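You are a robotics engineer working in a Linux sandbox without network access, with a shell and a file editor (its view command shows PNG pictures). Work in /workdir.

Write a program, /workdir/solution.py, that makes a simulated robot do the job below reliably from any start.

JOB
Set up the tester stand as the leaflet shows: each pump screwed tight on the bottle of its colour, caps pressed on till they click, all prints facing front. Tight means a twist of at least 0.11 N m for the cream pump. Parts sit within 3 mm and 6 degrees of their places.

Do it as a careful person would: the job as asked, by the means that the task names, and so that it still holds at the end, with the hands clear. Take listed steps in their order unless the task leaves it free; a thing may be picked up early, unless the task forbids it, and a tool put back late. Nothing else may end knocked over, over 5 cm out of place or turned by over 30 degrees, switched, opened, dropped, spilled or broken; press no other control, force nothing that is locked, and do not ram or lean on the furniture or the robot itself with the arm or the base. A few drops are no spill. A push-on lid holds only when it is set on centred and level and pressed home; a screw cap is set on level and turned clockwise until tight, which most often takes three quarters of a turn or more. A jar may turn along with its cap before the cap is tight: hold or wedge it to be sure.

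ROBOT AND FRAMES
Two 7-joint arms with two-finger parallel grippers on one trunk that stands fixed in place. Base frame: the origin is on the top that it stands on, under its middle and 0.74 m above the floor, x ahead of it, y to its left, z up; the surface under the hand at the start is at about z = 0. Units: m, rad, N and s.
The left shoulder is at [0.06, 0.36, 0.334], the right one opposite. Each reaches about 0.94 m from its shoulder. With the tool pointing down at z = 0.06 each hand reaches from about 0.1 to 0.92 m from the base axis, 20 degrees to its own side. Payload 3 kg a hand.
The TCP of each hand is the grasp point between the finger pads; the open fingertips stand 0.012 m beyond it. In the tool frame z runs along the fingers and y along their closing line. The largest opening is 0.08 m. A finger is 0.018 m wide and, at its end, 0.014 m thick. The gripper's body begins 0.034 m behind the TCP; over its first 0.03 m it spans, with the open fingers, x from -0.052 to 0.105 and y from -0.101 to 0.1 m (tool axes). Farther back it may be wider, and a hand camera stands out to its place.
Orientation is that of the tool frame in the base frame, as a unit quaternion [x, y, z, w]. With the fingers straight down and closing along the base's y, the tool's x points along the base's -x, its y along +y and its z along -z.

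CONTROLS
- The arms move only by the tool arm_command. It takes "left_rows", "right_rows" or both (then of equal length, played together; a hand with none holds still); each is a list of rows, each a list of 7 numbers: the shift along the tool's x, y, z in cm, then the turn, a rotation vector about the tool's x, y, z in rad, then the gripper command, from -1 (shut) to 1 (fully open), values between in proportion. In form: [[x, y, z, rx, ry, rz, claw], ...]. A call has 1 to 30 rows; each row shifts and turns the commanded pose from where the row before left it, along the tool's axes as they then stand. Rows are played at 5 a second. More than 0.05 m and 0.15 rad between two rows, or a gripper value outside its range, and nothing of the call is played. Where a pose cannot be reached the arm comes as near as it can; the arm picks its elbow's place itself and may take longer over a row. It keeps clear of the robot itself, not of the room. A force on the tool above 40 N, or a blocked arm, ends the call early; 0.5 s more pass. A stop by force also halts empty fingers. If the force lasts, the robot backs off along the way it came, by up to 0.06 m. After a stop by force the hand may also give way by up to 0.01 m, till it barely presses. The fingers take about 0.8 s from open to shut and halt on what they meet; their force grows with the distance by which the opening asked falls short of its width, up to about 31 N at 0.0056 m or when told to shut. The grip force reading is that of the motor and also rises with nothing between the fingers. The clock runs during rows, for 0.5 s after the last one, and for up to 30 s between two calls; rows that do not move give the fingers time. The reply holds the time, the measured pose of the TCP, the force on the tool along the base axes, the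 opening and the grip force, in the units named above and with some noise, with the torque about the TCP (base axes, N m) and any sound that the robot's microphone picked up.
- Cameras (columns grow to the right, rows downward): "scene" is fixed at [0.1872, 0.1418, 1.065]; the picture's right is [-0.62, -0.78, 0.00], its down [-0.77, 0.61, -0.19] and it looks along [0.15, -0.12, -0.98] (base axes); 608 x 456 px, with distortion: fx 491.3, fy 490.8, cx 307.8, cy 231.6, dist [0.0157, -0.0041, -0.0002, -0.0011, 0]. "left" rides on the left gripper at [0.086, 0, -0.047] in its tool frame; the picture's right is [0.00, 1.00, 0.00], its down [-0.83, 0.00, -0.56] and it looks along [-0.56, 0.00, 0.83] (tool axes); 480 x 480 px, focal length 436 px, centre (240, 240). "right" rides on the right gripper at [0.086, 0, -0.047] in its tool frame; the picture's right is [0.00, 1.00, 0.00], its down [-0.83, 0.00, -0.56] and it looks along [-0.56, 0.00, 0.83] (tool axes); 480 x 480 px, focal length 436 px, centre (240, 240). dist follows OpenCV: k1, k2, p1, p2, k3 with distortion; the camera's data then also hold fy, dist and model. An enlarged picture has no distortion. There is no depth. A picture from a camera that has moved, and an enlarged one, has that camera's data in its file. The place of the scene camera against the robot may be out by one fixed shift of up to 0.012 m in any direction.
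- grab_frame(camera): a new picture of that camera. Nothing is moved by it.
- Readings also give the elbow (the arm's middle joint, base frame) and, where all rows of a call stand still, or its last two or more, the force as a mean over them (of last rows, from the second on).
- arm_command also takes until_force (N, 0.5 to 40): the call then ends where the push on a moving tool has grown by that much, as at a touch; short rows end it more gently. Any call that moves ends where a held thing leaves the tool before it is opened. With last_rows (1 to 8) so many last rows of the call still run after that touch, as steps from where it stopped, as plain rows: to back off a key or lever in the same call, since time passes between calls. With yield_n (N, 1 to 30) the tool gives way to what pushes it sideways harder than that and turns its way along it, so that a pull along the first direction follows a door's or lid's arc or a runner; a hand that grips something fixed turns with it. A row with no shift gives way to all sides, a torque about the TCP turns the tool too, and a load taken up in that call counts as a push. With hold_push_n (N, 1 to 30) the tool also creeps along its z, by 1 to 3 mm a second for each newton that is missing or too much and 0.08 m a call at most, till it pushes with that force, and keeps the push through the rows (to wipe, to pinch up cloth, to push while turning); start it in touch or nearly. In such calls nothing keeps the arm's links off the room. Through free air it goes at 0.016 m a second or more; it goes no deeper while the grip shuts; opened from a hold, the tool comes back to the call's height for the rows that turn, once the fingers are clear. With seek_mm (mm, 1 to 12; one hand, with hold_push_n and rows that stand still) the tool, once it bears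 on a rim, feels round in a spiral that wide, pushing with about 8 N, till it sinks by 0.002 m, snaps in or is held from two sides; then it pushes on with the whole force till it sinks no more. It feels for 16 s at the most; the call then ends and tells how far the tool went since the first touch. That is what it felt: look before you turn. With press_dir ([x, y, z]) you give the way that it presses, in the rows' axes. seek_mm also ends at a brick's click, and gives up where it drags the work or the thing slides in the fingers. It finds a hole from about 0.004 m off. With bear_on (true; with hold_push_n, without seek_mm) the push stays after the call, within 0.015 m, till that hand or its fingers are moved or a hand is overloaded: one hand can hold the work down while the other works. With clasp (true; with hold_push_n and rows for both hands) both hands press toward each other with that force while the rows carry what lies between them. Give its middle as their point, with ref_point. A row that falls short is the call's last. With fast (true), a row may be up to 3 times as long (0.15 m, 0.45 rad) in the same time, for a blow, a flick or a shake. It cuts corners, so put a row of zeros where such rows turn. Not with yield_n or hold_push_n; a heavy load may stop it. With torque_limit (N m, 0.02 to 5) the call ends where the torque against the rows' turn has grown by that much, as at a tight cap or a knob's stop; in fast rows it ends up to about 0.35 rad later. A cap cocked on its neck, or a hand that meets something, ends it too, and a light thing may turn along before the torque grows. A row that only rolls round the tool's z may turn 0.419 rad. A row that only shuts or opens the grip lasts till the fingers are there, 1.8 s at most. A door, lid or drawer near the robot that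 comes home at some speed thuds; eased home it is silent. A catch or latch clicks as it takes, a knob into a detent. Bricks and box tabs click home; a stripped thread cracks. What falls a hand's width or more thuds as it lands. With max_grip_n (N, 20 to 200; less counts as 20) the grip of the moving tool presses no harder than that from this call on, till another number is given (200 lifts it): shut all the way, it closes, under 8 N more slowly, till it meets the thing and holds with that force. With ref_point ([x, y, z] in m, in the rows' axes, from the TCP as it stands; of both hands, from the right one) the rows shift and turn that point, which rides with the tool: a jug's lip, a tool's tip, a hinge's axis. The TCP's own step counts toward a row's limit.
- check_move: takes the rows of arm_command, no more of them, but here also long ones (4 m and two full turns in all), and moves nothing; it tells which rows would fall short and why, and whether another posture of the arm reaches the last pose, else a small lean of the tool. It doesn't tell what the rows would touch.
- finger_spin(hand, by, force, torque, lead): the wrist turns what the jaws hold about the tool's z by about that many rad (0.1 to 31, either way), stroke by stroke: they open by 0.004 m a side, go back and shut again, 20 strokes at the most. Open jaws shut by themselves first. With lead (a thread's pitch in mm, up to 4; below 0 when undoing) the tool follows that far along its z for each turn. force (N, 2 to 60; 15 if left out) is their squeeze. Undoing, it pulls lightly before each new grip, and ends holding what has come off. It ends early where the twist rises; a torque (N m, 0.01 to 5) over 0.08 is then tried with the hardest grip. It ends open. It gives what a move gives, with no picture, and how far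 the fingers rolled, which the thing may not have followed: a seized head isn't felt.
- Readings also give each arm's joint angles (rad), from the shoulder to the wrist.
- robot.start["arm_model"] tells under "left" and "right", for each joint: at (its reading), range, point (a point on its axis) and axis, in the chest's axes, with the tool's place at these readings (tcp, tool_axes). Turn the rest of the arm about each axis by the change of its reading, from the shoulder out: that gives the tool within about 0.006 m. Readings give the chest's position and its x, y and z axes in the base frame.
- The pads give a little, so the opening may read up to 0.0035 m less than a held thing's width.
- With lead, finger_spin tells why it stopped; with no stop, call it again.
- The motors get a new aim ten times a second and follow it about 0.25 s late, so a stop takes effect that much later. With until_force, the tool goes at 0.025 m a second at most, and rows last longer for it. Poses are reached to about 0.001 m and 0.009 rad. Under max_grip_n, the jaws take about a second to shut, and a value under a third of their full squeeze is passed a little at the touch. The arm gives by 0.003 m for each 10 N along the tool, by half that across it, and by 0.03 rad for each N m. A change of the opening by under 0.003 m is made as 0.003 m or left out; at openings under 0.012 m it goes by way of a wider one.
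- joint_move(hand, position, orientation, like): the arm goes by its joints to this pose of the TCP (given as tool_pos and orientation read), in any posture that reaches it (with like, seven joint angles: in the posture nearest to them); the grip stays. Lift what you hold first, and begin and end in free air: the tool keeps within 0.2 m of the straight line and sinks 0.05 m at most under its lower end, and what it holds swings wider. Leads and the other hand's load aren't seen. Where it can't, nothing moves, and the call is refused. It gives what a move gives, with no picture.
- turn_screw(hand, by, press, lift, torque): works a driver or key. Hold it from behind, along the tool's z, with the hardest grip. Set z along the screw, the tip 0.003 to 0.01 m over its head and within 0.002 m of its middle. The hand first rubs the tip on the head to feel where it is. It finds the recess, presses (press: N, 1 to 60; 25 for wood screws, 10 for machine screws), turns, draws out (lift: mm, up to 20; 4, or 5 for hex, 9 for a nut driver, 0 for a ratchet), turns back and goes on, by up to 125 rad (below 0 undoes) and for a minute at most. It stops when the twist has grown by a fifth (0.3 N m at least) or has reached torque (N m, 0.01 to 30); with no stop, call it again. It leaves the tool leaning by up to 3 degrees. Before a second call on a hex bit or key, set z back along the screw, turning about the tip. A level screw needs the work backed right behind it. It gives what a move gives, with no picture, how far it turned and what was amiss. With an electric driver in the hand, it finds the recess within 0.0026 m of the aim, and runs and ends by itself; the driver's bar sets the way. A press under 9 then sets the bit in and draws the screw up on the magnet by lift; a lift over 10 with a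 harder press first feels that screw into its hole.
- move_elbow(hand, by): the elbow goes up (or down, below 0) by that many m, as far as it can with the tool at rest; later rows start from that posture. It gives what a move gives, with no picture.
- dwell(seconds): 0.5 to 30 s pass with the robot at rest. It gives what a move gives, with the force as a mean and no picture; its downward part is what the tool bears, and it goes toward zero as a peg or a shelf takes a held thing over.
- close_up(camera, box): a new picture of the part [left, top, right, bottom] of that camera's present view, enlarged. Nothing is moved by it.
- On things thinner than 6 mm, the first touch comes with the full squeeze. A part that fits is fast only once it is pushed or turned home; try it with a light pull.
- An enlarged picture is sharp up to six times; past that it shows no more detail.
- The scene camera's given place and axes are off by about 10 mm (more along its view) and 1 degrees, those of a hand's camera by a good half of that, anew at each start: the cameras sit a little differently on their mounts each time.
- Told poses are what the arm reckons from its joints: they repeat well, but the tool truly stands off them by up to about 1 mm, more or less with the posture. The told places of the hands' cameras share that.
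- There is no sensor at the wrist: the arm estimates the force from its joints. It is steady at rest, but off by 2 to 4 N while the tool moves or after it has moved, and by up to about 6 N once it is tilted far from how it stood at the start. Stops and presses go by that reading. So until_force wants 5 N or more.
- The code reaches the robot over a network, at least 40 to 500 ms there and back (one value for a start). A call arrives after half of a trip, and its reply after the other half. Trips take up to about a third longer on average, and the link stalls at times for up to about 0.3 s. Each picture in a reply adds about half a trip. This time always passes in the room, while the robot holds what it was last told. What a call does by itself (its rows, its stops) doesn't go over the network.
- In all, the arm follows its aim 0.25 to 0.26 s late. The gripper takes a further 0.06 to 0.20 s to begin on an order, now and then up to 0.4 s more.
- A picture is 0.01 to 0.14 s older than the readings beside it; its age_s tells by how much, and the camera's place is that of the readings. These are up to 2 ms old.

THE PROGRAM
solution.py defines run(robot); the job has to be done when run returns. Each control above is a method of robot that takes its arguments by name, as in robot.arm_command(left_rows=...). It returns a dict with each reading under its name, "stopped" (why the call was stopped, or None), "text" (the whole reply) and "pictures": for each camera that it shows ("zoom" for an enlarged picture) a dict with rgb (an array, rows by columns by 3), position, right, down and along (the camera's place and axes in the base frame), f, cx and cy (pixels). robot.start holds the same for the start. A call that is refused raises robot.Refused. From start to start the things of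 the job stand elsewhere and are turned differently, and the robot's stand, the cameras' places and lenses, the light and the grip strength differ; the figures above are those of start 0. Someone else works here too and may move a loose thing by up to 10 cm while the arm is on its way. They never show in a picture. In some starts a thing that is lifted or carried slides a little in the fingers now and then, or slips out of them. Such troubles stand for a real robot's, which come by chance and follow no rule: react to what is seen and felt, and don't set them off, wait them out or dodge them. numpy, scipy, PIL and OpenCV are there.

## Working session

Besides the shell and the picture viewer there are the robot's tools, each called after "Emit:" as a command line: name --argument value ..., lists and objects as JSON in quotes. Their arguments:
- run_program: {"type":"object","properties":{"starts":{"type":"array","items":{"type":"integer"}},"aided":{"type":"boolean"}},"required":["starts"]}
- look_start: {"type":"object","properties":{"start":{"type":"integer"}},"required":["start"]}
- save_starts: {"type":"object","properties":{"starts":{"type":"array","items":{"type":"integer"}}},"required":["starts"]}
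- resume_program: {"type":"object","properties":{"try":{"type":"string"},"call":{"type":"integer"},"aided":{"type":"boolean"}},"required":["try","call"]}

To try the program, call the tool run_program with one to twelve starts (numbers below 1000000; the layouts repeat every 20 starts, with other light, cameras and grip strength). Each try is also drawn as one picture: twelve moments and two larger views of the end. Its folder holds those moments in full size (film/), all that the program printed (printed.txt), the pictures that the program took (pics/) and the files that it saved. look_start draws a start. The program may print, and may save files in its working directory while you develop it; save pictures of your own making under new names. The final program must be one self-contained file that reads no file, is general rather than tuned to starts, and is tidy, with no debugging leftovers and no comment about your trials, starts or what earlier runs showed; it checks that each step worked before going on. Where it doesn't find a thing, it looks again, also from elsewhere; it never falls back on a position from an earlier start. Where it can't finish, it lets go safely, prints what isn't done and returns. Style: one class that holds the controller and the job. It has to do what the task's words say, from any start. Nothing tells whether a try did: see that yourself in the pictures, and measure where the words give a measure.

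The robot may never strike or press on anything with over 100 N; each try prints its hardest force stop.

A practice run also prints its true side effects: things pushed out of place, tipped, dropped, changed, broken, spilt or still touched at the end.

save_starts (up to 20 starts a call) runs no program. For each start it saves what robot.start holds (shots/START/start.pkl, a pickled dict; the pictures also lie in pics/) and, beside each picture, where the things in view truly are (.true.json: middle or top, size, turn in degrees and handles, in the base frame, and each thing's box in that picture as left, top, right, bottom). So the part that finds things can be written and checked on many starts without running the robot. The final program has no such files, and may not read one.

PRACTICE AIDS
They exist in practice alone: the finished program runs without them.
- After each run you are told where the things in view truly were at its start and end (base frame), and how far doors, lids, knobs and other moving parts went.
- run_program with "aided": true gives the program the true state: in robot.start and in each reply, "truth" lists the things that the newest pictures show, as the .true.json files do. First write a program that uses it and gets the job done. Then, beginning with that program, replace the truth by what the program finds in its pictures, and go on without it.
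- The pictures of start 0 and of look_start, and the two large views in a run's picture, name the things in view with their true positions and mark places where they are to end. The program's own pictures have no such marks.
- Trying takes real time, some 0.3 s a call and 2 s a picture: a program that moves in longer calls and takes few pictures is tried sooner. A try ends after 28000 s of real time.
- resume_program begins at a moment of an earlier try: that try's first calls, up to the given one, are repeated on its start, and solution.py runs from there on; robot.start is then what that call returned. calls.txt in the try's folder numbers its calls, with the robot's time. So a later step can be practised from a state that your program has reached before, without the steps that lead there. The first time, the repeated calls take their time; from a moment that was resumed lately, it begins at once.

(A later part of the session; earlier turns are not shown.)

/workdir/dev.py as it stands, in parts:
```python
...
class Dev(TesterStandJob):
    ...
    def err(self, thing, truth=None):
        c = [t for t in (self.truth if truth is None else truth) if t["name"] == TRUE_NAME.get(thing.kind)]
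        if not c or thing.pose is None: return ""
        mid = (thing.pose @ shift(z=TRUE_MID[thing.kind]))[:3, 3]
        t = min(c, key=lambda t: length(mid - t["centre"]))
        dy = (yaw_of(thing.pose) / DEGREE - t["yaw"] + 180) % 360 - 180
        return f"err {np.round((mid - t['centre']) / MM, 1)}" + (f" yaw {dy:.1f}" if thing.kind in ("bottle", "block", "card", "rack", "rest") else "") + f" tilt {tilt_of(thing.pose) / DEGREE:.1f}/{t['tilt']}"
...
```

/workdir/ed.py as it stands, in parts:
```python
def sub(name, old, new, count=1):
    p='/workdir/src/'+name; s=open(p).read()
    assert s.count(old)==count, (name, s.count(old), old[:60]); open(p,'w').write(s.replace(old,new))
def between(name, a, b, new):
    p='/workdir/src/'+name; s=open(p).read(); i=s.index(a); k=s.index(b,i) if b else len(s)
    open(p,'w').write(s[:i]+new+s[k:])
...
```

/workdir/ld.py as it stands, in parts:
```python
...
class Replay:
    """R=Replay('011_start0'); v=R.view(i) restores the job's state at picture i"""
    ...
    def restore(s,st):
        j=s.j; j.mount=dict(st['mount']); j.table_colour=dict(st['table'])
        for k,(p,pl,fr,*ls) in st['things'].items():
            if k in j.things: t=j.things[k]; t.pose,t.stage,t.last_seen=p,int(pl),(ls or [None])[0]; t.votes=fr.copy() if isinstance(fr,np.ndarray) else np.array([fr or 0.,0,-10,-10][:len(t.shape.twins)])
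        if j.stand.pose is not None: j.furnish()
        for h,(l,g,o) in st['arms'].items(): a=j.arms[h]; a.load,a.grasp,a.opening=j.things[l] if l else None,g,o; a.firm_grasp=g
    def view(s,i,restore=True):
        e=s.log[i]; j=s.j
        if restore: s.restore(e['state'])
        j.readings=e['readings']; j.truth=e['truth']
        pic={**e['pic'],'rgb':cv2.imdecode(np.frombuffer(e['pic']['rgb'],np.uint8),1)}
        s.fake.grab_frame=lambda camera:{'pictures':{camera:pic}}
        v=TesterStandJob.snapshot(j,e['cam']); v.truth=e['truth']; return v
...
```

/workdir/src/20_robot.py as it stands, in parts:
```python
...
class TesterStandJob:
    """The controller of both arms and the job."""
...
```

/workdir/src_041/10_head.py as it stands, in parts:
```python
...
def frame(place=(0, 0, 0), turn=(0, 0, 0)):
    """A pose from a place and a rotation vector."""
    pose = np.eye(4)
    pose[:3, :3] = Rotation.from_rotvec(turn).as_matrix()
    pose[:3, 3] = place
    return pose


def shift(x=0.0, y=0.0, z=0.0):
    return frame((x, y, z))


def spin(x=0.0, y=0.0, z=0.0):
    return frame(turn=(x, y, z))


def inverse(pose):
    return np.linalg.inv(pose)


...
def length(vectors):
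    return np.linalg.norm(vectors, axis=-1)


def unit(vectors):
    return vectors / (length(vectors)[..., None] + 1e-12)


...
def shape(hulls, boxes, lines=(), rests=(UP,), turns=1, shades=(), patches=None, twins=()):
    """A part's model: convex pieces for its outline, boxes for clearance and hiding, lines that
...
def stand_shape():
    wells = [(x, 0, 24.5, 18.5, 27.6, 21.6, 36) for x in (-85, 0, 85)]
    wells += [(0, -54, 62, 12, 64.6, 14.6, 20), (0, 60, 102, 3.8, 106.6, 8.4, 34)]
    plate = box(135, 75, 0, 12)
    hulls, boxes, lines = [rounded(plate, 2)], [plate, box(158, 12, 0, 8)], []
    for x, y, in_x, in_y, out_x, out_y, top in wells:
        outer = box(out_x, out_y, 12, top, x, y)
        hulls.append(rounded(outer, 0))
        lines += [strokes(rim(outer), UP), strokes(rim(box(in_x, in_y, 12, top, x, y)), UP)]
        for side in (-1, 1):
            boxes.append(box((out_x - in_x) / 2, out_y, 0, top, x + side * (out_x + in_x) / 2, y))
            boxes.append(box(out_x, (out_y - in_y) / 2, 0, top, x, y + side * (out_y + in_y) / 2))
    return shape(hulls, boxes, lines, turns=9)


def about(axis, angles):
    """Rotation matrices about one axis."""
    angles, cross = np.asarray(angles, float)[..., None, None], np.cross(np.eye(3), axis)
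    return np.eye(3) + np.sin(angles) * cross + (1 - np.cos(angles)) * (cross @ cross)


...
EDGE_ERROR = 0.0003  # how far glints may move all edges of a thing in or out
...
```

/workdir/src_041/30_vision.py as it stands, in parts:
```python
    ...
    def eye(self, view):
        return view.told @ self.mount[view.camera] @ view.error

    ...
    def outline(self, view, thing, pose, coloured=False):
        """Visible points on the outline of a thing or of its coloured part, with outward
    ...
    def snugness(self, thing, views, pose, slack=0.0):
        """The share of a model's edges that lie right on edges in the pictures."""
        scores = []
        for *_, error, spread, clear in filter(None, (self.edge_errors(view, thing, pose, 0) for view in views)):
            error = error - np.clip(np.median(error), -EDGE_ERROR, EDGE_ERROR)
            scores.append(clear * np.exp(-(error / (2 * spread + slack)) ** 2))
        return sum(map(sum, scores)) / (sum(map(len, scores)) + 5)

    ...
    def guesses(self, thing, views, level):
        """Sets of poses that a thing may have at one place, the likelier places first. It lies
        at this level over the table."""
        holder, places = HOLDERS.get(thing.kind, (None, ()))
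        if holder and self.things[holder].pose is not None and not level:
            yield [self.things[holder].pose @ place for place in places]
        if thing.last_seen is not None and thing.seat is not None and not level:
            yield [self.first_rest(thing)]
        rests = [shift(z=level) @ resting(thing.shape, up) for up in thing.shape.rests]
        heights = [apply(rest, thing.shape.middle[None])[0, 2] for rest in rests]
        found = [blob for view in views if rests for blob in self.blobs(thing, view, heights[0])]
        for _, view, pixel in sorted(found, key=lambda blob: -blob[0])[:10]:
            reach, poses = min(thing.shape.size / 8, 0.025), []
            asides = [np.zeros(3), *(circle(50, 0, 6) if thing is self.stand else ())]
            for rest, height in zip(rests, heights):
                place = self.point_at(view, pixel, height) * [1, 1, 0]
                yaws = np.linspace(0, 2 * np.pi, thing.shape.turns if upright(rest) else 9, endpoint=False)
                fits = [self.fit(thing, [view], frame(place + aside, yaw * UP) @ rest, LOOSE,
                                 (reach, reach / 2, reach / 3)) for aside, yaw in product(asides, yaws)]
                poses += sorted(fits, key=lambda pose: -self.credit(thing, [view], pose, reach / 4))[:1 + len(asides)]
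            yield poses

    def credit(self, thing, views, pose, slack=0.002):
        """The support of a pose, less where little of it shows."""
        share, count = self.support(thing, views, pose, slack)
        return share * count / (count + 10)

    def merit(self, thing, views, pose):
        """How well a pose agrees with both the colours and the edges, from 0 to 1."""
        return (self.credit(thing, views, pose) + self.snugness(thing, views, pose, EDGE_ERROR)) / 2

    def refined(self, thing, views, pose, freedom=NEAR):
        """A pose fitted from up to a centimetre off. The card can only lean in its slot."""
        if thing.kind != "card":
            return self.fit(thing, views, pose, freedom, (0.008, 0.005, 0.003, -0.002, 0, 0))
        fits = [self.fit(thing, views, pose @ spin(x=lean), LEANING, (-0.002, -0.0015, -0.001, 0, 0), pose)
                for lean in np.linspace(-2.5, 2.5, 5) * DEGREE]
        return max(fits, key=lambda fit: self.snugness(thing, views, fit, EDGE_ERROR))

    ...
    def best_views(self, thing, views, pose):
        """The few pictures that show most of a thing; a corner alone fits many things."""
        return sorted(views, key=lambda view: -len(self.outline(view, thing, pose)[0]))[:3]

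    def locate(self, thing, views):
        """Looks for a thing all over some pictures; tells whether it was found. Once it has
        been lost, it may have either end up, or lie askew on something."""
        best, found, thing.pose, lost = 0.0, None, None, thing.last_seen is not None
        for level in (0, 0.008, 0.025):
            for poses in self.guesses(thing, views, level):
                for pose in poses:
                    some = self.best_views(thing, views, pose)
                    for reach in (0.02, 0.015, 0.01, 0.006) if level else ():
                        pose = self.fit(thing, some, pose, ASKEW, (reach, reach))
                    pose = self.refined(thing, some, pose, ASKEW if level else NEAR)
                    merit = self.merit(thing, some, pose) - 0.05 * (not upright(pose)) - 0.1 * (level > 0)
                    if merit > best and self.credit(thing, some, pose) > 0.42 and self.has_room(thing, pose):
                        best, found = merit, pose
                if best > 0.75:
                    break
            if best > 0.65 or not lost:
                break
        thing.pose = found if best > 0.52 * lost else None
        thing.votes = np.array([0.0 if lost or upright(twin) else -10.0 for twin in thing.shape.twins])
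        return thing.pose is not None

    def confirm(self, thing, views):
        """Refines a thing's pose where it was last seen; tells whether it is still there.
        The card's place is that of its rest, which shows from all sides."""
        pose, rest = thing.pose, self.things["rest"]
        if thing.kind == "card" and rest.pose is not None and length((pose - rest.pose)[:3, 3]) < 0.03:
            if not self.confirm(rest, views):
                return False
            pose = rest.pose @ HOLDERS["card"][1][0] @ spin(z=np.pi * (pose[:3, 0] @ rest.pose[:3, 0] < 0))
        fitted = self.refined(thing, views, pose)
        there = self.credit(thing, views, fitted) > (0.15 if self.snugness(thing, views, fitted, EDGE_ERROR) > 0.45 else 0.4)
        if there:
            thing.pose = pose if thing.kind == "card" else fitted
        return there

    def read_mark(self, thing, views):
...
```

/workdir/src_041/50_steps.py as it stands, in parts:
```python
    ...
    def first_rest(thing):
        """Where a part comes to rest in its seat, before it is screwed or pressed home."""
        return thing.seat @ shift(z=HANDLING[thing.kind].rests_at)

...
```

```bash
cd /workdir && tail -8 runs/039_start2126/notes.txt; sed -n 1,243p src/30_vision.py; sed -n 466,580p src/30_vision.py; sed -n 56,70p src/10_head.py
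```

```text
[2113 4310s p796]    locate card False
[2129 4343s p803]    locate card ('up [-0.  0.  1.] merit 0.78', 'err [  3.   15.4 -13. ] yaw 179.9 tilt 0.3/8')
[2135 4360s p806]    locate card False
[2137 4362s p807]    locate card False
[2156 4405s p814]    locate card ('up [-0.   -0.03  1.  ] merit 0.63', 'err [-107.8 -177.1   -9. ] yaw 11.1 tilt 1.6/8')
[2156 4405s p814] done the card in its slot right err [-107.8 -177.1   -9. ] yaw 11.1 tilt 1.6/8 
[2160 4419s p815] LEFT ['the card as the leaflet shows it']
[2160 4419s p815] real 3882s cpu 507s pictures 815

    # Pictures

    def view_of(self, picture, camera):
        """A picture with its camera's data, in colours relative to the table's."""
        rgb = cv2.GaussianBlur(np.asarray(picture["rgb"], np.float32), (0, 0), 0.6)
        told = shift(*picture["position"])
        told[:3, :3] = Rotation.from_matrix(
            np.array([picture["right"], picture["down"], picture["along"]]).T).as_matrix()
        return Record(camera=camera, told=told, error=np.eye(4), raw=rgb, masks={},
                      balls=POLE,
                      focal=np.array([picture["f"], picture.get("fy", picture["f"])]),
                      centre=np.array([picture["cx"], picture["cy"]]) - 0.5,
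                      lens=np.array(picture.get("dist", np.zeros(5)), float),
                      size=np.array(rgb.shape[1::-1]))

    def snapshot(self, camera):
        """A new picture, with balls round the robot as it then stood."""
        view = self.view_of(self.call("grab_frame", camera=camera)["pictures"][camera], camera)
        for arm in self.arms.values():
            centres, radii = self.arm_balls(arm, self.posture(arm), self.hand_balls(self.width(arm)))
            radii += np.where(np.arange(len(radii)) < len(arm.radii), -0.012, 0.0025)
            view.balls = np.vstack([view.balls, np.column_stack([centres, radii])])
        return view

    def robot_depths(self, view):
        """How far off the robot itself stands in each pixel."""
        if "robot" not in view.masks:
            view.masks["robot"] = np.full(view.size[::-1], 9, np.float32)
            pixels, depths = self.project(view, view.balls[:, :3])
            for index in np.argsort(-depths):
                radius, depth = view.balls[index, 3], depths[index]
                if depth > radius + 0.01:
                    cv2.circle(view.masks["robot"], tuple(map(int, pixels[index])),
                               int(radius * view.focal[0] / depth), float(depth), -1)
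        return view.masks["robot"]

    def eye(self, view):
        return view.told @ self.mount[view.camera] @ view.error

    def project(self, view, points):
        """Pixels and depths of points of the base frame."""
        eye = self.eye(view)
        seen = (points - eye[:3, 3]) @ eye[:3, :3]
        flat = seen[..., :2] / np.maximum(seen[..., 2:], 0.01)
        square = np.minimum((flat ** 2).sum(-1, keepdims=True), 1.0)
        flat = flat * (1 + square * (view.lens[0] + square * view.lens[1]))
        return flat * view.focal + view.centre, seen[..., 2]

    def point_at(self, view, pixels, height):
        """Where the rays through these pixels meet a level plane."""
        eye = self.eye(view)
        flat = (np.asarray(pixels, float) - view.centre) / view.focal
        flat = flat / (1 + view.lens[0] * (flat ** 2).sum(-1, keepdims=True))
        rays = np.concatenate([flat, np.ones_like(flat[..., :1])], -1) @ eye[:3, :3].T
        return eye[:3, 3] + rays * (height - eye[2, 3]) / np.minimum(rays[..., 2:], -0.05)

    @staticmethod
    def sample(image, pixels):
        if not len(pixels):
            return np.zeros(pixels.shape[:-1] + image.shape[2:])
        places = pixels.reshape(len(pixels), -1, 2).astype(np.float32)
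        values = cv2.remap(image, places, None, cv2.INTER_LINEAR, borderMode=cv2.BORDER_REPLICATE)
        return values.reshape(pixels.shape[:-1] + image.shape[2:])

    @staticmethod
    def chroma(rgb):
        """Redness, yellowness and brightness."""
        red, green, blue = np.moveaxis(rgb, -1, 0)
        total = red + green + blue
        scale = 1.5 / (total + 0.2)
        return (red - green) * scale, ((red + green) / 2 - blue) * 1.15 * scale, total / 3

    def balance(self, views):
        """Learns the colour that the table has in a camera: the commonest warm one."""
        rgb = np.concatenate([view.raw[::4, ::4].reshape(-1, 3) for view in views])
        red, yellow, bright = self.chroma(rgb / 150)
        warm = (bright > 0.45) & (bright < 1.55) & (yellow > 0.05)
        counts, reds, yellows = np.histogram2d(
            red[warm], yellow[warm], [np.arange(-0.1, 0.2, 0.004), np.arange(0, 0.32, 0.004)])
        counts = cv2.GaussianBlur(counts, (0, 0), 2)
        peaks = np.argwhere((counts == cv2.dilate(counts, np.ones((7, 7))))
                            & (counts > 0.3 * counts.max()))
        row, column = peaks[peaks[:, 1].argmax()]
        table = warm & (np.hypot(red - reds[row] - 0.002, yellow - yellows[column] - 0.002) < 0.02)
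        self.table_colour[views[0].camera] = np.median(rgb[table], 0)
        for view in views:
            view.masks = {}

    def mask(self, view, colour):
        """How much each pixel has this colour, from 0 to 255."""
        if colour not in view.masks:
            red, yellow, bright = self.chroma(
                cv2.GaussianBlur(view.raw, (0, 0), 0.8) / self.table_colour[view.camera].astype(np.float32))
            warmth, across = 0.55 * red + 0.83 * yellow, red - 0.68 * yellow
            shares = {
                "green": ramp(-red, 0.05, 0.14) * ramp(yellow, -0.08, -0.03),
                "pink": ramp(across, 0.05, 0.14) * ramp(red, 0.04, 0.1),
                "orange": ramp(warmth, 0.22, 0.34) * ramp(red, 0.11, 0.17),
                "yellow": ramp(-across, 0.045, 0.085) * ramp(red, -0.05, -0.02),
                "wood": ramp(warmth, 0.08, 0.16) * ramp(-warmth, -0.42, -0.34) * ramp(-abs(across), -0.07, -0.04),
                "teal": ramp(-red, 0.045, 0.075) * ramp(-yellow, 0.06, 0.1) * ramp(bright, 0.4, 0.5),
                "white": ramp(-yellow, 0.02, 0.05) * ramp(-abs(red + 0.015), -0.05, -0.035) * ramp(bright, 0.4, 0.55),
                "slate": np.maximum(ramp(-yellow, 0.04, 0.08) * ramp(-bright, -1.1, -0.9), ramp(-bright, -0.2, -0.12)),
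            }
            view.masks.update({name: (255 * share).astype(np.uint8) for name, share in shares.items()})
        return view.masks[colour]

    def share(self, view, colour, pixels):
        return self.sample(self.mask(view, colour), pixels) / 255

    def tone(self, view, pixels):
        """The colours at some pixels, relative to the table's."""
        return self.sample(view.raw, pixels) / self.table_colour[view.camera]

    # Fitting models to pictures

    @staticmethod
    def behind(eye, points, boxes, grow):
        """Which points have one of the boxes between them and the eye."""
        way = eye - points
        way = np.where(abs(way) < 1e-9, 1e-9, way)[:, None]
        near = (boxes[:, 0] - grow - points[:, None]) / way
        far = (boxes[:, 1] + grow - points[:, None]) / way
        enter, leave = np.minimum(near, far).max(-1), np.maximum(near, far).min(-1)
        return ((enter < leave) & (leave > 0) & (enter < 1)).any(1)

    def visible(self, view, points, thing):
        """Which points lie in the picture, not hidden by the robot or by other things."""
        pixels, depth = self.project(view, points)
        shown = (depth > 0.03) & ((pixels > 4) & (pixels < view.size - 5)).all(1)
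        column, row = np.clip(pixels, 0, view.size - 1).astype(int).T
        shown &= self.robot_depths(view)[row, column] > depth - 0.012
        eye = self.eye(view)[:3, 3]
        for other in self.things.values():
            if other is not thing and other.pose is not None and shown.any():
                local = apply(inverse(other.pose), np.vstack([eye, points]))
                lifted = local[1:] + unit(local[0] - local[1:]) * 0.004
                shown &= ~self.behind(local[0], lifted, other.shape.boxes, 0.0007)
        return shown

    def in_front(self, view, pose, hull):
        """The part of a convex piece that lies before the camera."""
        ahead = self.project(view, apply(pose, hull))[1][:, None] - 0.025
        front = ahead[:, 0] > 0
        part = ahead[front, None] / (ahead[front, None] - ahead[~front])
        cuts = hull[front, None] + part * (hull[~front] - hull[front, None])
        return np.vstack([hull[front], cuts.reshape(-1, 3)])

    def outline(self, view, thing, pose, coloured=False):
        """Visible points on the outline of a thing or of its coloured part, with outward
        normals in the picture."""
        points, normals, polygons = [], [], []
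        for hull in thing.shape.patches if coloured else thing.shape.hulls:
            if coloured and thing.colour == "white":  # lower down it takes on the table's colour
                hull = hull[(hull - thing.shape.middle) @ pose[2, :3] > -MM]
            hull = self.in_front(view, pose, hull)
            if len(hull) < 4:
                return np.zeros((0, 3)), np.zeros((0, 2))
            pixels, depth = self.project(view, apply(pose, hull))
            ring = cv2.convexHull(pixels.astype(np.float32), returnPoints=False)[:, 0]
            ring = np.append(ring, ring[0])
            sides = np.diff(pixels[ring], axis=0)
            outward = unit(sides[:, ::-1] * [1, -1])
            arc = np.append(0, np.cumsum(length(sides) + 1e-6))
            step = max(3.0, thing.shape.size / 50 * view.focal[0] / depth.mean())
            where = np.interp(np.arange(step / 2, arc[-1], step), arc, np.arange(len(arc)))
            side = where.astype(int)
            points.append(hull[ring[side]] + (where - side)[:, None]
                          * (hull[ring[side + 1]] - hull[ring[side]]))
            normals.append(outward[side])
            polygons.append((outward, (outward * pixels[ring[:-1]]).sum(1)))
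        owner = np.repeat(np.arange(len(points)), [len(part) for part in points])
        points, normals = np.concatenate(points), np.concatenate(normals)
        eye = apply(inverse(pose), self.eye(view)[None, :3, 3])[0]
        keep = ~self.behind(eye, points, thing.shape.shades, 0.0)
        points = apply(pose, points)
        pixels = self.project(view, points)[0] + normals
        for index, (outward, offset) in enumerate(polygons):
            keep &= (owner == index) | ((pixels @ outward.T - offset).max(1) > 1)
        keep &= self.visible(view, points, thing)
        return points[keep], normals[keep]

    def inner_lines(self, view, thing, pose):
        """Visible points on the lines within a thing's outline, with their normals."""
        points, ways, facing = np.moveaxis(thing.shape.lines, 1, 0)
        eye = apply(inverse(pose), self.eye(view)[None, :3, 3])[0]
        keep = (unit(eye - points) * facing).sum(1) > 0.2
        keep &= ~self.behind(eye, points, thing.shape.boxes, -0.0003)
        ahead, points = apply(pose, points + ways * MM), apply(pose, points)
        keep &= self.visible(view, points, thing)
        along = self.project(view, ahead[keep])[0] - self.project(view, points[keep])[0]
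        return points[keep], unit(along[:, ::-1] * [1, -1])

    @staticmethod
    def crossings(pixels, normals, steps):
        """Pixels across each edge, in three rows along it."""
        along = normals[:, None, None, ::-1] * [1, -1] * np.array([-2, 0, 2])[:, None]
        return pixels[:, None, None] + normals[:, None, None] * steps[:, None, None] + along

    def colour_steps(self, view, colour, pixels, normals, reach):
        """How far outward the colour ends at each point, and how clearly."""
        width = int(np.clip(reach / 3, 2, 6))
        steps = np.arange(-int(reach) - width, int(reach) + width) + 0.5
        profile = self.share(view, colour, self.crossings(pixels, normals, steps)).mean(2)
        total = np.cumsum(np.pad(profile, ((0, 0), (1, 0))), 1)
        drop = (2 * total[:, width:-width] - total[:, :-2 * width] - total[:, 2 * width:]) / width
        offsets = np.arange(-int(reach), int(reach) + 1)
        best = (drop * np.exp(-0.3 * (offsets / reach) ** 2)).argmax(1)
        return offsets[best], ramp(drop[np.arange(len(best)), best], 0.2, 0.6)

    def sharp_edges(self, view, pixels, normals, reach):
        """The nearest edge at each point to a fraction of a pixel, and how clear it is."""
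        steps = np.arange(-reach - 1, reach + 1.1, 0.5)
        profile = self.tone(view, self.crossings(pixels, normals, steps)).mean(2)
        slope = length(profile[:, 2:] - profile[:, :-2])
        before, peak, after = slope[:, :-2], slope[:, 1:-1], slope[:, 2:]
        steps = steps[2:-2]
        worth = np.sqrt(peak) * (peak >= before) * (peak >= after) * np.exp(-0.5 * (steps / reach) ** 2)
        best = np.arange(len(worth)), worth.argmax(1)
        bend = np.minimum(before[best] - 2 * peak[best] + after[best], -1e-9)
        offsets = steps[best[1]] + np.clip(0.25 * (before[best] - after[best]) / bend, -0.25, 0.25)
        return offsets, ramp(peak[best], 0.008, 0.03) * (worth[best] > 0)

    def edge_errors(self, view, thing, pose, reach):
        """Model points, how they move the picture's edges, and how far off they are (m).
        A reach above 0 looks that far for the end of the thing's colour, one below 0 for a
        sharp edge; 0 takes the sharp edges close by, with those inside the outline."""
        points, normals = self.outline(view, thing, pose, reach > 0)
        if not reach:
            points, normals = map(np.concatenate, zip((points, normals),
                                                      self.inner_lines(view, thing, pose)))
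        if len(points) < 6:
            return None
        pixels, depth = self.project(view, points)
        pixel = depth / view.focal[0]
        if reach > 0:
            offsets, clear = self.colour_steps(view, thing.colour, pixels, normals, max(3, reach / pixel.mean()))
            spread = np.maximum(pixel, reach / 3)
        else:
            offsets, clear = self.sharp_edges(view, pixels, normals,
                                              np.clip(round((-reach or 0.0008) / pixel.mean()), 2, 8))
            spread = np.hypot(0.4 * pixel, 0.00015)
    # Looking about

    def viewpoint(self, arms, target, distance, headings=None, leans=(0, 20, 34), thing=None):
        """The easiest arm and posture from which a camera sees a point, or None. The camera
        looks toward a heading (rad), leaning from straight down (degrees)."""
        headings = np.arange(0, 360, 30) * DEGREE if headings is None else headings
        choices = []
        for heading, lean in product(headings, np.array(leans) * DEGREE):
            eye = target - distance * np.array([np.sin(lean) * np.cos(heading),
                                                np.sin(lean) * np.sin(heading), -np.cos(lean)])
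            pose = shift(*eye) @ pointing(heading, lean - CAMERA_PITCH) @ shift(*-CAMERA_PLACE)
            sight = np.linspace(target + 0.05 * unit(eye - target), eye, 14)
            hidden = (self.room_gaps(sight, 0.0, [thing]) < 0.012).any()
            for arm in arms:
                carried = self.carried_by(arm)
                other = self.other(arm)
                if min(self.hand_gaps(pose[None], carried)) > 0.02:
                    found = self.best_posture(arm, [pose], carried,
                                              partner=None if other.load else self.parking(other))
                    if found:
                        choices.append((found[0] + 3 * hidden + 0.6 * (arm is not self.active), arm, found[1]))
        return min(choices, key=lambda choice: choice[0])[1:] if choices else None

    def look_at(self, target, distance, arms=None, **options):
        """A list with a picture of a point from a hand's camera; empty if none can see it."""
        for _ in range(2):
            found = self.viewpoint(arms or self.arms.values(), target, distance, **options)
            if found:
                with suppress(NoWay):
                    self.take_turn(*found)
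                    return [self.snapshot(found[0].hand)]
        return []

    def find_stand(self):
        """Finds the stand in the scene camera; else the arms draw in, and their cameras help."""
        stand, best, found = self.stand, 0.45, None
        for reach, inward in ((None, 0), (0.36, 0), (0.3, 60), (0.3, 100)):
            for arm in self.arms.values() if reach else ():
                place = arm.base + unit((self.tool(arm)[:3, 3] - arm.base) * [1, 1, 0]) * reach + 0.38 * UP
                self.glide(arm, shift(*place) @ pointing(-np.sign(arm.base[1]) * inward * DEGREE))
            for camera in ("scene", *HANDS) if reach else ("scene",):
                views = [self.snapshot(camera)]
                self.balance(views)
                if self.locate(stand, views):
                    shown = self.visible(views[0], apply(stand.pose, stand.shape.corners), stand).mean()
                    merit = self.merit(stand, views, stand.pose) * ramp(shown, 0.2, 0.7)
                    best, found = max((best, found), (merit, stand.pose), key=lambda fit: fit[0])
            if best > 0.58:
                break
        stand.pose = found
        if found is None:
            raise Setback("the stand was not found")
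        self.furnish()

    def furnish(self):
        """Tells from the stand's pose where the furniture is and where each part belongs."""
        if self.stand.pose[:2, 1] @ self.stand.pose[:2, 3] < 0:
            self.stand.pose = self.stand.pose @ spin(z=np.pi)
        self.things["room"].pose = self.stand.pose
        self.things["leaflet"].pose = self.stand.pose @ frame((0, 0.228, 0.14), (-29 * DEGREE, 0, 0))
        seats = {"block": (0, -54, 12), "card": (0, 60, 12)}
        for number, (colour, x) in enumerate(zip(COLOURS, (-85, 0, 85)), 1):
            seats.update({f"{colour} bottle": (x, 0, 12), f"{colour} pump": (x, 0, 94), f"cap {number}": (x, 0, 111)})
        for name, place in seats.items():
            self.things[name].seat = self.stand.pose @ shift(*np.array(place) * MM)

    def calibrate(self, arm):
        """Learns how a hand's camera sits on its mount, from views of the stand."""
        middle = self.stand.pose[:3, 3]
        outward = np.arctan2(*(middle - arm.base)[1::-1])
        views, self.mount[arm.hand] = [], np.eye(4)
        for heading, leans, distance, ahead, aside in (
                (-100, (10, 25), 0.38, 0, 0.08), (-35, (35, 25), 0.45, 0, -0.1), (0, (-5, 5), 0.33, -0.05, 0),
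                (0, (20, 10), 0.5, 0.1, 0), (35, (35, 25), 0.38, 0, 0.08), (100, (10, 25), 0.38, 0, -0.08)):
            heading = outward + heading * DEGREE
            target = middle + (spin(z=heading) @ shift(ahead, aside))[:3, 3]
            views += self.look_at(target, distance, [arm], leans=leans, thing=self.stand,
                                  headings=heading + np.array([-15, 0, 15]) * DEGREE)
        if len(views) < 3:
            raise Setback(f"the {arm.hand} camera cannot be brought over the stand")
        self.balance(views)
        pose = self.stand.pose
        for reaches in ((0.04, 0.03, 0.02, 0.012, 0.008, 0.005, 0.003), (-0.004, -0.003, -0.002, -0.002, 0, 0, 0, 0)):
            pose = self.fit(self.stand, views, pose, (0.03, 0.03, 1e-6, 1e-6, 1e-6, 0.1), reaches,
                            calibrate=True)
            self.balance(views)
        if self.credit(self.stand, views, pose) < 0.5:
            raise Setback(f"the {arm.hand} camera does not see the stand where it should")
        self.stand.pose = pose
        self.furnish()
        return views

    def missing(self):
        return [thing for thing in self.things.values() if thing.colour and thing.pose is None]

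    def take_stock(self, views):
        """Looks for the missing things, and measures them once all that hides them is known."""
        for thing in [thing for thing in self.missing() if self.locate(thing, views)]:
            self.confirm(thing, views)
            self.read_mark(thing, views)

    def survey(self, views=()):
        """Looks over the table, and again from elsewhere while something is missing."""
        views = list(views)
        spots = [(-0.22, 0.08), (-0.46, 0.06), (-0.42, -0.16), (-0.15, -0.2),
                 (0.12, -0.22), (0.4, -0.18), (0.32, 0.08)]
        wider = [(0.55, 0.05), (0.2, 0.15), (0, -0.3), (-0.1, 0.1), (-0.3, -0.05), (-0.6, -0.1), (-0.6, 0.2)]
        for leans, spots in (((0, 15), spots), ((25, 35), wider), ((35, 45), spots)):
            for x, y in spots:
                views += self.look_at((self.stand.pose @ shift(x, y))[:3, 3], 0.44, leans=leans)
            self.take_stock(views)
            if not self.missing():
                return


def tilt_of(pose):
    return np.arccos(np.clip(pose[2, 2], -1, 1))


def upright(pose):
    return pose[2, 2] > 0.8


def upper_side(pose):
    """The one of a pose's six sides that faces upward most."""
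    axis = np.eye(3)[abs(pose[2, :3]).argmax()]
    return axis * np.sign(pose[2, :3] @ axis)
```

```bash
cd /workdir && python - <<'E'
from ed import *
sub(H,'''    return shape(hulls, boxes, lines, turns=9)
''','''    return shape(hulls, boxes, lines, turns=9)


def askew_in_slot(depth):
    """Poses of the card with one corner on a slot's floor and its lower edge on the slot's end."""
    return [shift(side * (0.102 - run)) @ spin(y=-side * np.arctan2(depth, run)) @ shift(side * 0.1)
            for run, side in product(np.arange(0.2, 0.1, -0.004), (1, -1))]
''')
sub(V,'''        if thing.last_seen is not None and thing.seat is not None and not level:
            yield [self.first_rest(thing)]
''','''        if thing.last_seen is not None and thing.seat is not None and not level:
            yield [self.first_rest(thing)]
            if thing.kind == "card" and self.things[holder].pose is not None:
                yield self.things[holder].pose @ places[0] @ askew_in_slot(0.024)
                yield thing.seat @ askew_in_slot(0.022)
''')
sub(V,'''        """The few pictures that show most of a thing; a corner alone fits many things."""
        return sorted(views, key=lambda view: -len(self.outline(view, thing, pose)[0]))[:3]
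''','''        """The few pictures that show most of a thing; a corner, or the card's edge, fits many things."""
        def shown(view):
            facing = abs(unit(self.eye(view)[:3, 3] - pose[:3, 3]) @ pose[:3, 1]) if thing.kind == "card" else 1
            return len(self.outline(view, thing, pose)[0]) * min(facing, 0.3)

        return sorted(views, key=shown, reverse=True)[:3]
''')
between(V,'''        pose, rest = thing.pose, self.things["rest"]
''','''        if there:
            thing.pose = pose if''','''        pose, rest = thing.pose, self.things["rest"]
        if thing.kind == "card" and rest.pose is not None and length((pose - rest.pose)[:3, 3]) < 0.11:
            slotted = inverse(rest.pose) @ pose
            if not self.confirm(rest, views):
                return False
            pose = (rest.pose @ frame(slotted[:3, 3] * [1, 0, 1], np.arcsin(slotted[0, 2]) * Y)
                    @ spin(z=np.pi * (slotted[0, 0] < 0)))
        fitted = self.refined(thing, views, pose)
        snug = self.snugness(thing, views, fitted, EDGE_ERROR) > 0.45
        there = self.credit(thing, views, fitted) > (0.15 if snug else 0.4)
''')
E
cat ed.py; grep -n -A18 "def confirm" src/30_vision.py
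cat > t97.py <<'E'
from ld import *
# card: located in the first survey and after slips
runs=sys.argv[1:]
for run in runs:
    R=Replay(run); j=R.j; card=j.things['card']
    groups=[]; cur=[]
    for i,e in enumerate(R.log):
        if e['by'].split('<')[1] in('calibrate','survey','search') : cur.append(i)
        elif cur: groups.append(cur); cur=[]
    for g in groups[:6]:
        if R.log[g[-1]]['state']['things']['card'][0] is not None: continue
        for n in ([len(g)] if g is groups[0] else [k for k in (2,3,10,17,24) if k<=len(g)]):
            views=[R.view(i) for i in g[:n]]
            st=R.log[min(g[-1]+1,len(R.log)-1)]['state']; R.restore(st); card.pose=None
            card.last_seen=None if g is groups[0] else np.zeros(3)
            for v in views: v.masks={}
            j.truth=[t for v in views for t in v.truth]
            t=time.time(); ok=TesterStandJob.locate(j,card,views)
            if ok: some=j.best_views(card,views,card.pose)
            print(run,g[0],n,ok,ok and f"merit {j.merit(card,some,card.pose):.2f} credit {j.credit(card,some,card.pose):.2f} {j.err(card)}",ok and (j.confirm(card,views),j.err(card)),f"{time.time()-t:.0f}s",flush=True)
E
OMP_NUM_THREADS=1 timeout 560 python t97.py 039_start2126 034_start2101
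```

```text
def sub(name, old, new, count=1):
    p='/workdir/src/'+name; s=open(p).read()
    assert s.count(old)==count, (name, s.count(old), old[:60]); open(p,'w').write(s.replace(old,new))
def between(name, a, b, new):
    p='/workdir/src/'+name; s=open(p).read(); i=s.index(a); k=s.index(b,i) if b else len(s)
    open(p,'w').write(s[:i]+new+s[k:])
H,R,V,J,S='10_head.py','20_robot.py','30_vision.py','40_job.py','50_steps.py'
422:    def confirm(self, thing, views):
423-        """Refines a thing's pose where it was last seen; tells whether it is still there.
424-        The card's place is that of its rest, which shows from all sides."""
425-        pose, rest = thing.pose, self.things["rest"]
426-        if thing.kind == "card" and rest.pose is not None and length((pose - rest.pose)[:3, 3]) < 0.11:
427-            slotted = inverse(rest.pose) @ pose
428-            if not self.confirm(rest, views):
429-                return False
430-            pose = (rest.pose @ frame(slotted[:3, 3] * [1, 0, 1], np.arcsin(slotted[0, 2]) * Y)
431-                    @ spin(z=np.pi * (slotted[0, 0] < 0)))
432-        fitted = self.refined(thing, views, pose)
433-        snug = self.snugness(thing, views, fitted, EDGE_ERROR) > 0.45
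434-        there = self.credit(thing, views, fitted) > (0.15 if snug else 0.4)
435-        if there:
436-            thing.pose = pose if thing.kind == "card" else fitted
437-        return there
438-
439-    def read_mark(self, thing, views):
440-        """Turns a thing's pose into the twin of it whose print or opening the pictures show."""
039_start2126 1 19 True merit 0.91 credit 0.92 err [-0.1  0.3  0. ] yaw 179.6 tilt 0.0/0 (np.True_, 'err [0.1 0.5 0. ] yaw 179.6 tilt 0.0/0') 2s
039_start2126 97 2 True merit 0.89 credit 0.87 err [ 0.5  0.8 -0.2] yaw -179.9 tilt 7.9/8 (np.True_, 'err [ 0.8  1.5 -0.2] yaw 180.0 tilt 7.9/8') 8s
039_start2126 97 3 True merit 0.91 credit 0.90 err [ 0.6  0.8 -0.2] yaw -179.9 tilt 7.9/8 (np.True_, 'err [ 0.8  1.5 -0.2] yaw 180.0 tilt 7.9/8') 13s
039_start2126 97 10 True merit 0.93 credit 0.93 err [ 0.6  0.9 -0.2] yaw -180.0 tilt 7.9/8 (np.True_, 'err [ 0.8  1.5 -0.2] yaw 179.9 tilt 7.9/8') 13s
039_start2126 97 17 True merit 0.93 credit 0.93 err [ 0.6  0.9 -0.2] yaw -180.0 tilt 7.9/8 (np.True_, 'err [ 0.8  1.4 -0.2] yaw 179.9 tilt 7.9/8') 13s
039_start2126 97 24 True merit 0.93 credit 0.93 err [ 0.6  0.9 -0.2] yaw -180.0 tilt 7.9/8 (np.True_, 'err [ 0.7  1.3 -0.2] yaw 180.0 tilt 7.9/8') 14s
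039_start2126 146 2 True merit 0.93 credit 0.94 err [-0.1  0.5 -0.2] yaw 180.0 tilt 7.9/8 (np.True_, 'err [ 0.2  0.4 -0.2] yaw -179.9 tilt 7.9/8') 8s
039_start2126 146 3 True merit 0.94 credit 0.94 err [-0.1  0.4 -0.2] yaw -180.0 tilt 7.9/8 (np.True_, 'err [ 0.2  0.2 -0.2] yaw -179.9 tilt 7.9/8') 12s
039_start2126 146 10 True merit 0.91 credit 0.91 err [-0.1  0.4  0.1] yaw -179.9 tilt 7.8/8 (np.True_, 'err [0.1 0.3 0.1] yaw -179.9 tilt 7.8/8') 12s
039_start2126 157 2 True merit 0.79 credit 0.74 err [ 0.4  1.1 -0.2] yaw -180.0 tilt 7.9/8 (np.True_, 'err [ 0.4  1.  -0.2] yaw -180.0 tilt 7.9/8') 6s
039_start2126 157 3 True merit 0.90 credit 0.88 err [ 0.6  2.1 -0.1] yaw -180.0 tilt 7.8/8 (np.True_, 'err [ 0.7  2.  -0.1] yaw -180.0 tilt 7.8/8') 10s
039_start2126 157 10 True merit 0.94 credit 0.93 err [0.5 1.5 0. ] yaw 180.0 tilt 7.8/8 (np.True_, 'err [0.7 1.6 0. ] yaw -180.0 tilt 7.8/8') 13s
039_start2126 168 2 True merit 0.80 credit 0.76 err [ 0.5  1.5 -0.2] yaw -180.0 tilt 7.9/8 (np.True_, 'err [ 0.7  1.8 -0.2] yaw -179.9 tilt 7.9/8') 6s
039_start2126 168 3 True merit 0.89 credit 0.88 err [ 0.4  2.  -0.5] yaw -180.0 tilt 8.1/8 (np.True_, 'err [ 0.7  1.9 -0.5] yaw -180.0 tilt 8.1/8') 11s
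039_start2126 168 10 True merit 0.93 credit 0.92 err [0.5 1.4 0. ] yaw 180.0 tilt 7.8/8 (np.True_, 'err [0.6 1.5 0. ] yaw 180.0 tilt 7.8/8') 15s
039_start2126 179 2 True merit 0.80 credit 0.75 err [ 0.5  1.2 -0.2] yaw 180.0 tilt 7.9/8 (np.True_, 'err [ 0.9  1.2 -0.2] yaw 179.9 tilt 7.9/8') 6s
039_start2126 179 3 True merit 0.87 credit 0.84 err [0.7 1.1 0.1] yaw 179.9 tilt 7.8/8 (np.True_, 'err [0.8 1.  0.1] yaw 180.0 tilt 7.8/8') 11s
039_start2126 179 10 True merit 0.93 credit 0.93 err [ 0.7  1.3 -0.2] yaw 179.9 tilt 7.9/8 (np.True_, 'err [ 0.8  1.4 -0.2] yaw 180.0 tilt 7.9/8') 17s
034_start2101 1 19 True merit 0.86 credit 0.82 err [-0.6 -0.2  0. ] yaw 179.7 tilt 0.0/0 (np.True_, 'err [-0.7 -0.2  0. ] yaw 179.7 tilt 0.0/0') 2s
034_start2101 119 2 True merit 0.93 credit 0.91 err [ 0.2 -0.5 -0. ] yaw -179.2 tilt 1.8/2 (np.True_, 'err [ 2.1 -1.7  0. ] yaw -179.3 tilt 0.0/2') 1s
```

```bash
cd /workdir && python - <<'E'
from ed import *
sub(V,'''        if thing.kind == "card" and rest.pose is not None and length((pose - rest.pose)[:3, 3]) < 0.11:
            slotted = inverse(rest.pose) @ pose
''','''        slotted = inverse(rest.pose) @ pose if thing.kind == "card" and rest.pose is not None else None
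        if slotted is not None and (abs(slotted[:2, 3]) < (0.11, 0.01)).all():
''')
sub(V,'''        thing.pose = found if best > 0.52 * lost else None
''','''        thing.pose = found if best > lost * (0.68 if thing.kind == "card" else 0.52) else None
''')
E
cat > t98.py <<'E'
from ld import *
R=Replay('039_start2126'); j=R.j; card=j.things['card']
groups=[]; cur=[]
for i,e in enumerate(R.log):
    if e['by'].split('<')[1] in('calibrate','survey','search') : cur.append(i)
    elif cur: groups.append(cur); cur=[]
for g in groups[1:12]:
    out=[]
    for n in [k for k in (2,3,10,17,24) if k<=len(g)]:
        views=[R.view(i) for i in g[:n]]; card.pose=None
        for p in (j.things['rest'].pose@shift(z=.008),card.seat):
            some=j.best_views(card,views,p); q=j.refined(card,some,p); out.append(round(float(j.merit(card,some,q)),2))
    print(out,flush=True)
E
OMP_NUM_THREADS=1 timeout 560 python t98.py > o1.txt 2>&1 &
OMP_NUM_THREADS=1 timeout 560 python t97.py $(ls runs | grep "^03[3-4]_\|^039" | grep -v 2126 | while read r; do [ -f runs/$r/log.pkl ] && echo $r; done) | cut -c1-120; wait; cat o1.txt
```

```text
033_start2081 1 19 True merit 0.89 credit 0.90 err [ 0.5  0.2 -0. ] yaw -0.2 tilt 0.1/0 (np.True_, 'err [0.5 0.3 0. ] ya
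033_start2081 35 2 True merit 0.79 credit 0.76 err [ 1.3  1.9 -0. ] yaw 0.1 tilt 1.1/1 (np.True_, 'err [ 2.7  1.  -0. ] 
033_start2081 35 3 True merit 0.79 credit 0.77 err [ 1.2  1.8 -0. ] yaw 0.1 tilt 1.1/1 (np.True_, 'err [2.8 0.9 0. ] yaw
033_start2082 1 19 True merit 0.82 credit 0.79 err [ 0.4 -0.5 -0. ] yaw -179.8 tilt 0.2/0 (np.True_, 'err [ 0.8 -0.6 -0.
033_start2084 1 18 True merit 0.91 credit 0.90 err [-0.1  0.1 -0. ] yaw -179.9 tilt 0.1/0 (np.True_, 'err [ 0.1 -0.   0.
033_start2086 1 6 False False False 0s
033_start2086 8 2 False False False 0s
033_start2086 8 3 False False False 0s
033_start2086 15 2 False False False 0s
033_start2086 15 3 False False False 0s
033_start2086 22 2 False False False 0s
033_start2086 22 3 False False False 0s
033_start2089 1 18 True merit 0.73 credit 0.70 err [-0.1 -0.4 -0. ] yaw 0.1 tilt 0.8/0 (np.True_, 'err [1.  1.2 0. ] yaw
033_start2090 1 19 True merit 0.92 credit 0.92 err [ 0.   0.7 -0. ] yaw 0.1 tilt 0.1/0 (np.True_, 'err [-0.1  0.8  0. ] 
033_start2095 1 19 True merit 0.88 credit 0.87 err [-0.9 -0.2 -0. ] yaw 0.3 tilt 0.0/0 (np.True_, 'err [-0.6  0.2 -0. ] 
033_start2097 1 19 True merit 0.91 credit 0.90 err [ 0.5 -0.2  0. ] yaw -0.3 tilt 0.1/0 (np.True_, 'err [ 0.7 -0.1  0. ]
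034_start2100 1 19 True merit 0.90 credit 0.91 err [-0.5  0.8 -0. ] yaw 0.3 tilt 0.1/0 (np.True_, 'err [-0.6  0.8  0. ] 
034_start2101 1 19 True merit 0.86 credit 0.82 err [-0.6 -0.2  0. ] yaw 179.7 tilt 0.0/0 (np.True_, 'err [-0.7 -0.2  0. 
034_start2101 119 2 True merit 0.93 credit 0.91 err [ 0.2 -0.5 -0. ] yaw -179.2 tilt 1.8/2 (np.True_, 'err [ 2.1 -1.7  0
034_start2103 1 19 True merit 0.92 credit 0.92 err [-0.4  0.2 -0. ] yaw -0.2 tilt 0.1/0 (np.True_, 'err [-0.3  0.2 -0. ]
034_start2104 1 18 True merit 0.92 credit 0.91 err [-0.4  0.3 -0. ] yaw -179.9 tilt 0.1/0 (np.True_, 'err [-0.1  0.5  0.
034_start2106 1 19 True merit 0.93 credit 0.93 err [-0.9  0.1 -0. ] yaw 179.4 tilt 0.1/0 (np.True_, 'err [-0.7  0.1  0. 
034_start2107 1 18 True merit 0.72 credit 0.65 err [-0.2  0.3 -0. ] yaw -179.9 tilt 0.1/0 (np.True_, 'err [0.1 0.5 0. ] 
034_start2110 1 19 True merit 0.85 credit 0.84 err [0.1 0.4 0. ] yaw 0.2 tilt 0.1/0 (np.True_, 'err [0.  0.6 0. ] yaw 0.
034_start2111 1 19 True merit 0.85 credit 0.82 err [ 0.4 -0.3 -0. ] yaw -179.9 tilt 0.2/0 (np.True_, 'err [ 0.5 -0.2  0.
034_start2113 1 18 True merit 0.70 credit 0.65 err [-0.5  0.2 -0. ] yaw -0.2 tilt 0.2/0 (np.True_, 'err [ 0.   0.8 -0. ]
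034_start2114 1 19 True merit 0.83 credit 0.80 err [-0.9  0.4 -0. ] yaw -0.1 tilt 0.6/1 (np.True_, 'err [0.7 0.6 0. ] ya
034_start2117 1 19 True merit 0.89 credit 0.91 err [-0.2  0.1  0. ] yaw -0.5 tilt 0.1/0 (np.True_, 'err [0.2 0.1 0. ] ya
034_start2118 1 19 True merit 0.84 credit 0.83 err [ 0.2 -0.4 -0. ] yaw -0.0 tilt 0.2/0 (np.True_, 'err [ 0.5 -0.1 -0. ]
039_start2120 1 19 True merit 0.89 credit 0.89 err [-1.5 -0.1 -0. ] yaw 0.2 tilt 0.2/0 (np.True_, 'err [-1.5 -0.1 -0. ] 
039_start2121 1 19 True merit 0.91 credit 0.90 err [-0.6 -0.4 -0. ] yaw 179.6 tilt 0.1/0 (np.True_, 'err [-0.3 -0.6  0. 
039_start2122 1 19 True merit 0.94 credit 0.92 err [ 0.  -0.5 -0. ] yaw 0.3 tilt 0.1/0 (np.True_, 'err [ 0.1 -0.5  0. ] 
039_start2123 1 19 True merit 0.93 credit 0.93 err [-0.2  1.1  0. ] yaw -0.1 tilt 0.0/0 (np.True_, 'err [0.  1.3 0. ] ya
039_start2124 4 18 True merit 0.91 credit 0.91 err [-1.2  0.7 -0. ] yaw 0.1 tilt 0.4/0 (np.True_, 'err [-1.   0.8  0. ] 
039_start2125 1 19 True merit 0.89 credit 0.88 err [ 1.  -0.8 -0. ] yaw 179.8 tilt 0.1/0 (np.True_, 'err [ 1.1 -0.6 -0. 
039_start2127 1 18 True merit 0.78 credit 0.74 err [ 0.9 -0.5  0. ] yaw -179.9 tilt 0.0/0 (np.True_, 'err [ 1.  -0.5  0.
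039_start2128 4 18 True merit 0.89 credit 0.86 err [ 0.  -0.1  0. ] yaw 179.9 tilt 0.0/0 (np.True_, 'err [-0.  -0.2  0. 
039_start2129 1 18 True merit 0.68 credit 0.59 err [-1.5 -1.  -0. ] yaw 0.4 tilt 1.0/0 (np.True_, 'err [-0.7  0.3  0. ] 
039_start2130 1 19 True merit 0.88 credit 0.88 err [ 0.1 -0.2 -0. ] yaw 0.4 tilt 0.1/0 (np.True_, 'err [ 0.1 -0.2 -0. ] 
039_start2131 1 19 True merit 0.76 credit 0.75 err [-0.5  0.1 -0. ] yaw 0.3 tilt 0.1/0 (np.True_, 'err [-0.5  0.1 -0. ] 
[0.49, 0.27, 0.36, 0.22, 0.22, 0.23, 0.22, 0.23, 0.22, 0.23]
[0.24, 0.38, 0.21, 0.27, 0.28, 0.19]
[0.23, 0.23, 0.36, 0.26, 0.35, 0.26]
[0.2, 0.44, 0.35, 0.41, 0.36, 0.41]
[0.27, 0.19, 0.36, 0.21, 0.35, 0.21]
[0.22, 0.22, 0.32, 0.23, 0.36, 0.23, 0.36, 0.23, 0.35, 0.23]
[0.25, 0.36, 0.22, 0.27, 0.21, 0.26, 0.21, 0.22, 0.21, 0.21]
[0.23, 0.38, 0.2, 0.31, 0.29, 0.22, 0.29, 0.19, 0.29, 0.2]
[0.29, 0.31, 0.4, 0.29, 0.36, 0.29, 0.33, 0.27, 0.31, 0.27]
[0.27, 0.41, 0.22, 0.27, 0.22, 0.29]
[0.3, 0.53, 0.27, 0.44, 0.27, 0.4, 0.27, 0.28, 0.27, 0.19]
```

```bash
cd /workdir && sed -i 's/(0.68 if thing.kind == "card" else 0.52)/(0.6 if thing.kind == "card" else 0.52)/' src/30_vision.py && cat mkres.py r_go.py; sed -n 80,120p dev.py; python mkres.py 039_start2126 97 r_go.py
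```

```text
# mkres.py RUN PICINDEX|end tail.py : builds solution.py with the job's state at that picture baked in
import pickle,sys,base64,zlib,subprocess
run,i,tail=sys.argv[1:4]
d=pickle.load(open(f'runs/{run}/log.pkl','rb')); st=d['end'] if i=='end' else d['log'][int(i)]['state']
start={k:v for k,v in d['start'].items() if k not in('truth','text')}
blob=base64.b64encode(zlib.compress(pickle.dumps((start,st)))).decode()
open('res_tmp.py','w').write(f'''
def revive(robot):
    import base64, zlib
    start, st = pickle.loads(zlib.decompress(base64.b64decode("{blob}")))
    spy = Spy(robot); spy.start = start; j = spy.job = Dev(spy)
    j.mount = dict(st['mount']); j.table_colour = dict(st['table'])
    for k, (p, stage, votes, seen) in st['things'].items():
        t = j.things[k]; t.pose, t.stage, t.votes, t.last_seen = p, stage, votes, seen
    j.furnish(); j.floor = 0.0
    j.call("dwell", seconds=0.5)
    for h, (l, g, o) in st['arms'].items():
        a = j.arms[h]; a.load, a.grasp, a.opening, a.firm_grasp, a.held_width = j.things[l] if l else None, g, o, g, j.width(a)
    return j
''')
subprocess.run(['./build.sh','dev.py','res_tmp.py',tail])
def run(robot):
    j = revive(robot)
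    try:
        j.say("LEFT", j.work())
    except Exception:
        traceback.print_exc(file=sys.stdout)
    finally:
        j.save()
    def __init__(self, robot): self.r = robot; self.start = robot.start; self.Refused = robot.Refused; self.job = None
    def __getattr__(self, name):
        def f(**k):
            reply = getattr(self.r, name)(**k); self.job.heard_reply(name, k, reply); return reply
        return f
def make(robot, cls=Dev):
    spy = Spy(robot); spy.job = cls(spy); return spy.job
```

Emit:
resume_program --try "039_start2126" --call 525 --aided true

```text
start 2126: the program ran to its end; ended at 1284 s after 59 calls; force stops 0; side effects: none; picture: runs/041_start2126/film.png
truly, at the start (base frame, m): hand cream bottle middle [0.382, 0.346, 0.048], turned -66.0 degrees; hand cream bottle middle [0.307, 0.5, 0.048], turned -35.0 degrees; hand cream bottle middle [0.317, 0.292, 0.048], turned -13.0 degrees; poster card middle [0.535, 0.245, 0.098], turned -101.0 degrees; price block middle [0.174, 0.083, 0.013], turned 99.0 degrees; cream pump middle [0.414, -0.284, 0.064], turned -123.0 degrees; dust cap middle [0.303, -0.194, 0.015], turned -68.0 degrees; cream pump middle [0.473, -0.191, 0.064], turned -123.0 degrees; dust cap middle [0.28, -0.13, 0.015], turned -108.0 degrees; cream pump middle [0.444, -0.237, 0.064], turned -123.0 degrees; dust cap middle [0.222, -0.216, 0.015], turned 130.0 degrees; card rest middle [0.535, 0.245, 0.016], turned -101.0 degrees; leaflet middle [0.684, 0.05, 0.273], turned -90.0 degrees; pump rack middle [0.444, -0.237, 0.037], turned -123.0 degrees
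truly, at the end (base frame, m): hand cream bottle middle [0.36, 0.135, 0.06], turned -90.0 degrees; hand cream bottle middle [0.36, 0.049, 0.06], turned -90.0 degrees; hand cream bottle middle [0.36, -0.035, 0.06], turned -90.0 degrees; poster card middle [0.42, 0.05, 0.102], turned -90.0 degrees; price block middle [0.305, 0.049, 0.025], turned -90.0 degrees; cream pump middle [0.36, 0.135, 0.084], turned 112.0 degrees; dust cap middle [0.36, -0.035, 0.126], turned -50.0 degrees; cream pump middle [0.36, 0.049, 0.084], turned 125.0 degrees; dust cap middle [0.36, 0.135, 0.126], turned -77.0 degrees; cream pump middle [0.36, -0.035, 0.084], turned 85.0 degrees; dust cap middle [0.36, 0.049, 0.126], turned 131.0 degrees
[54 1284s] LEFT []
[54 1284s] real 148s cpu 28s pictures 12
```

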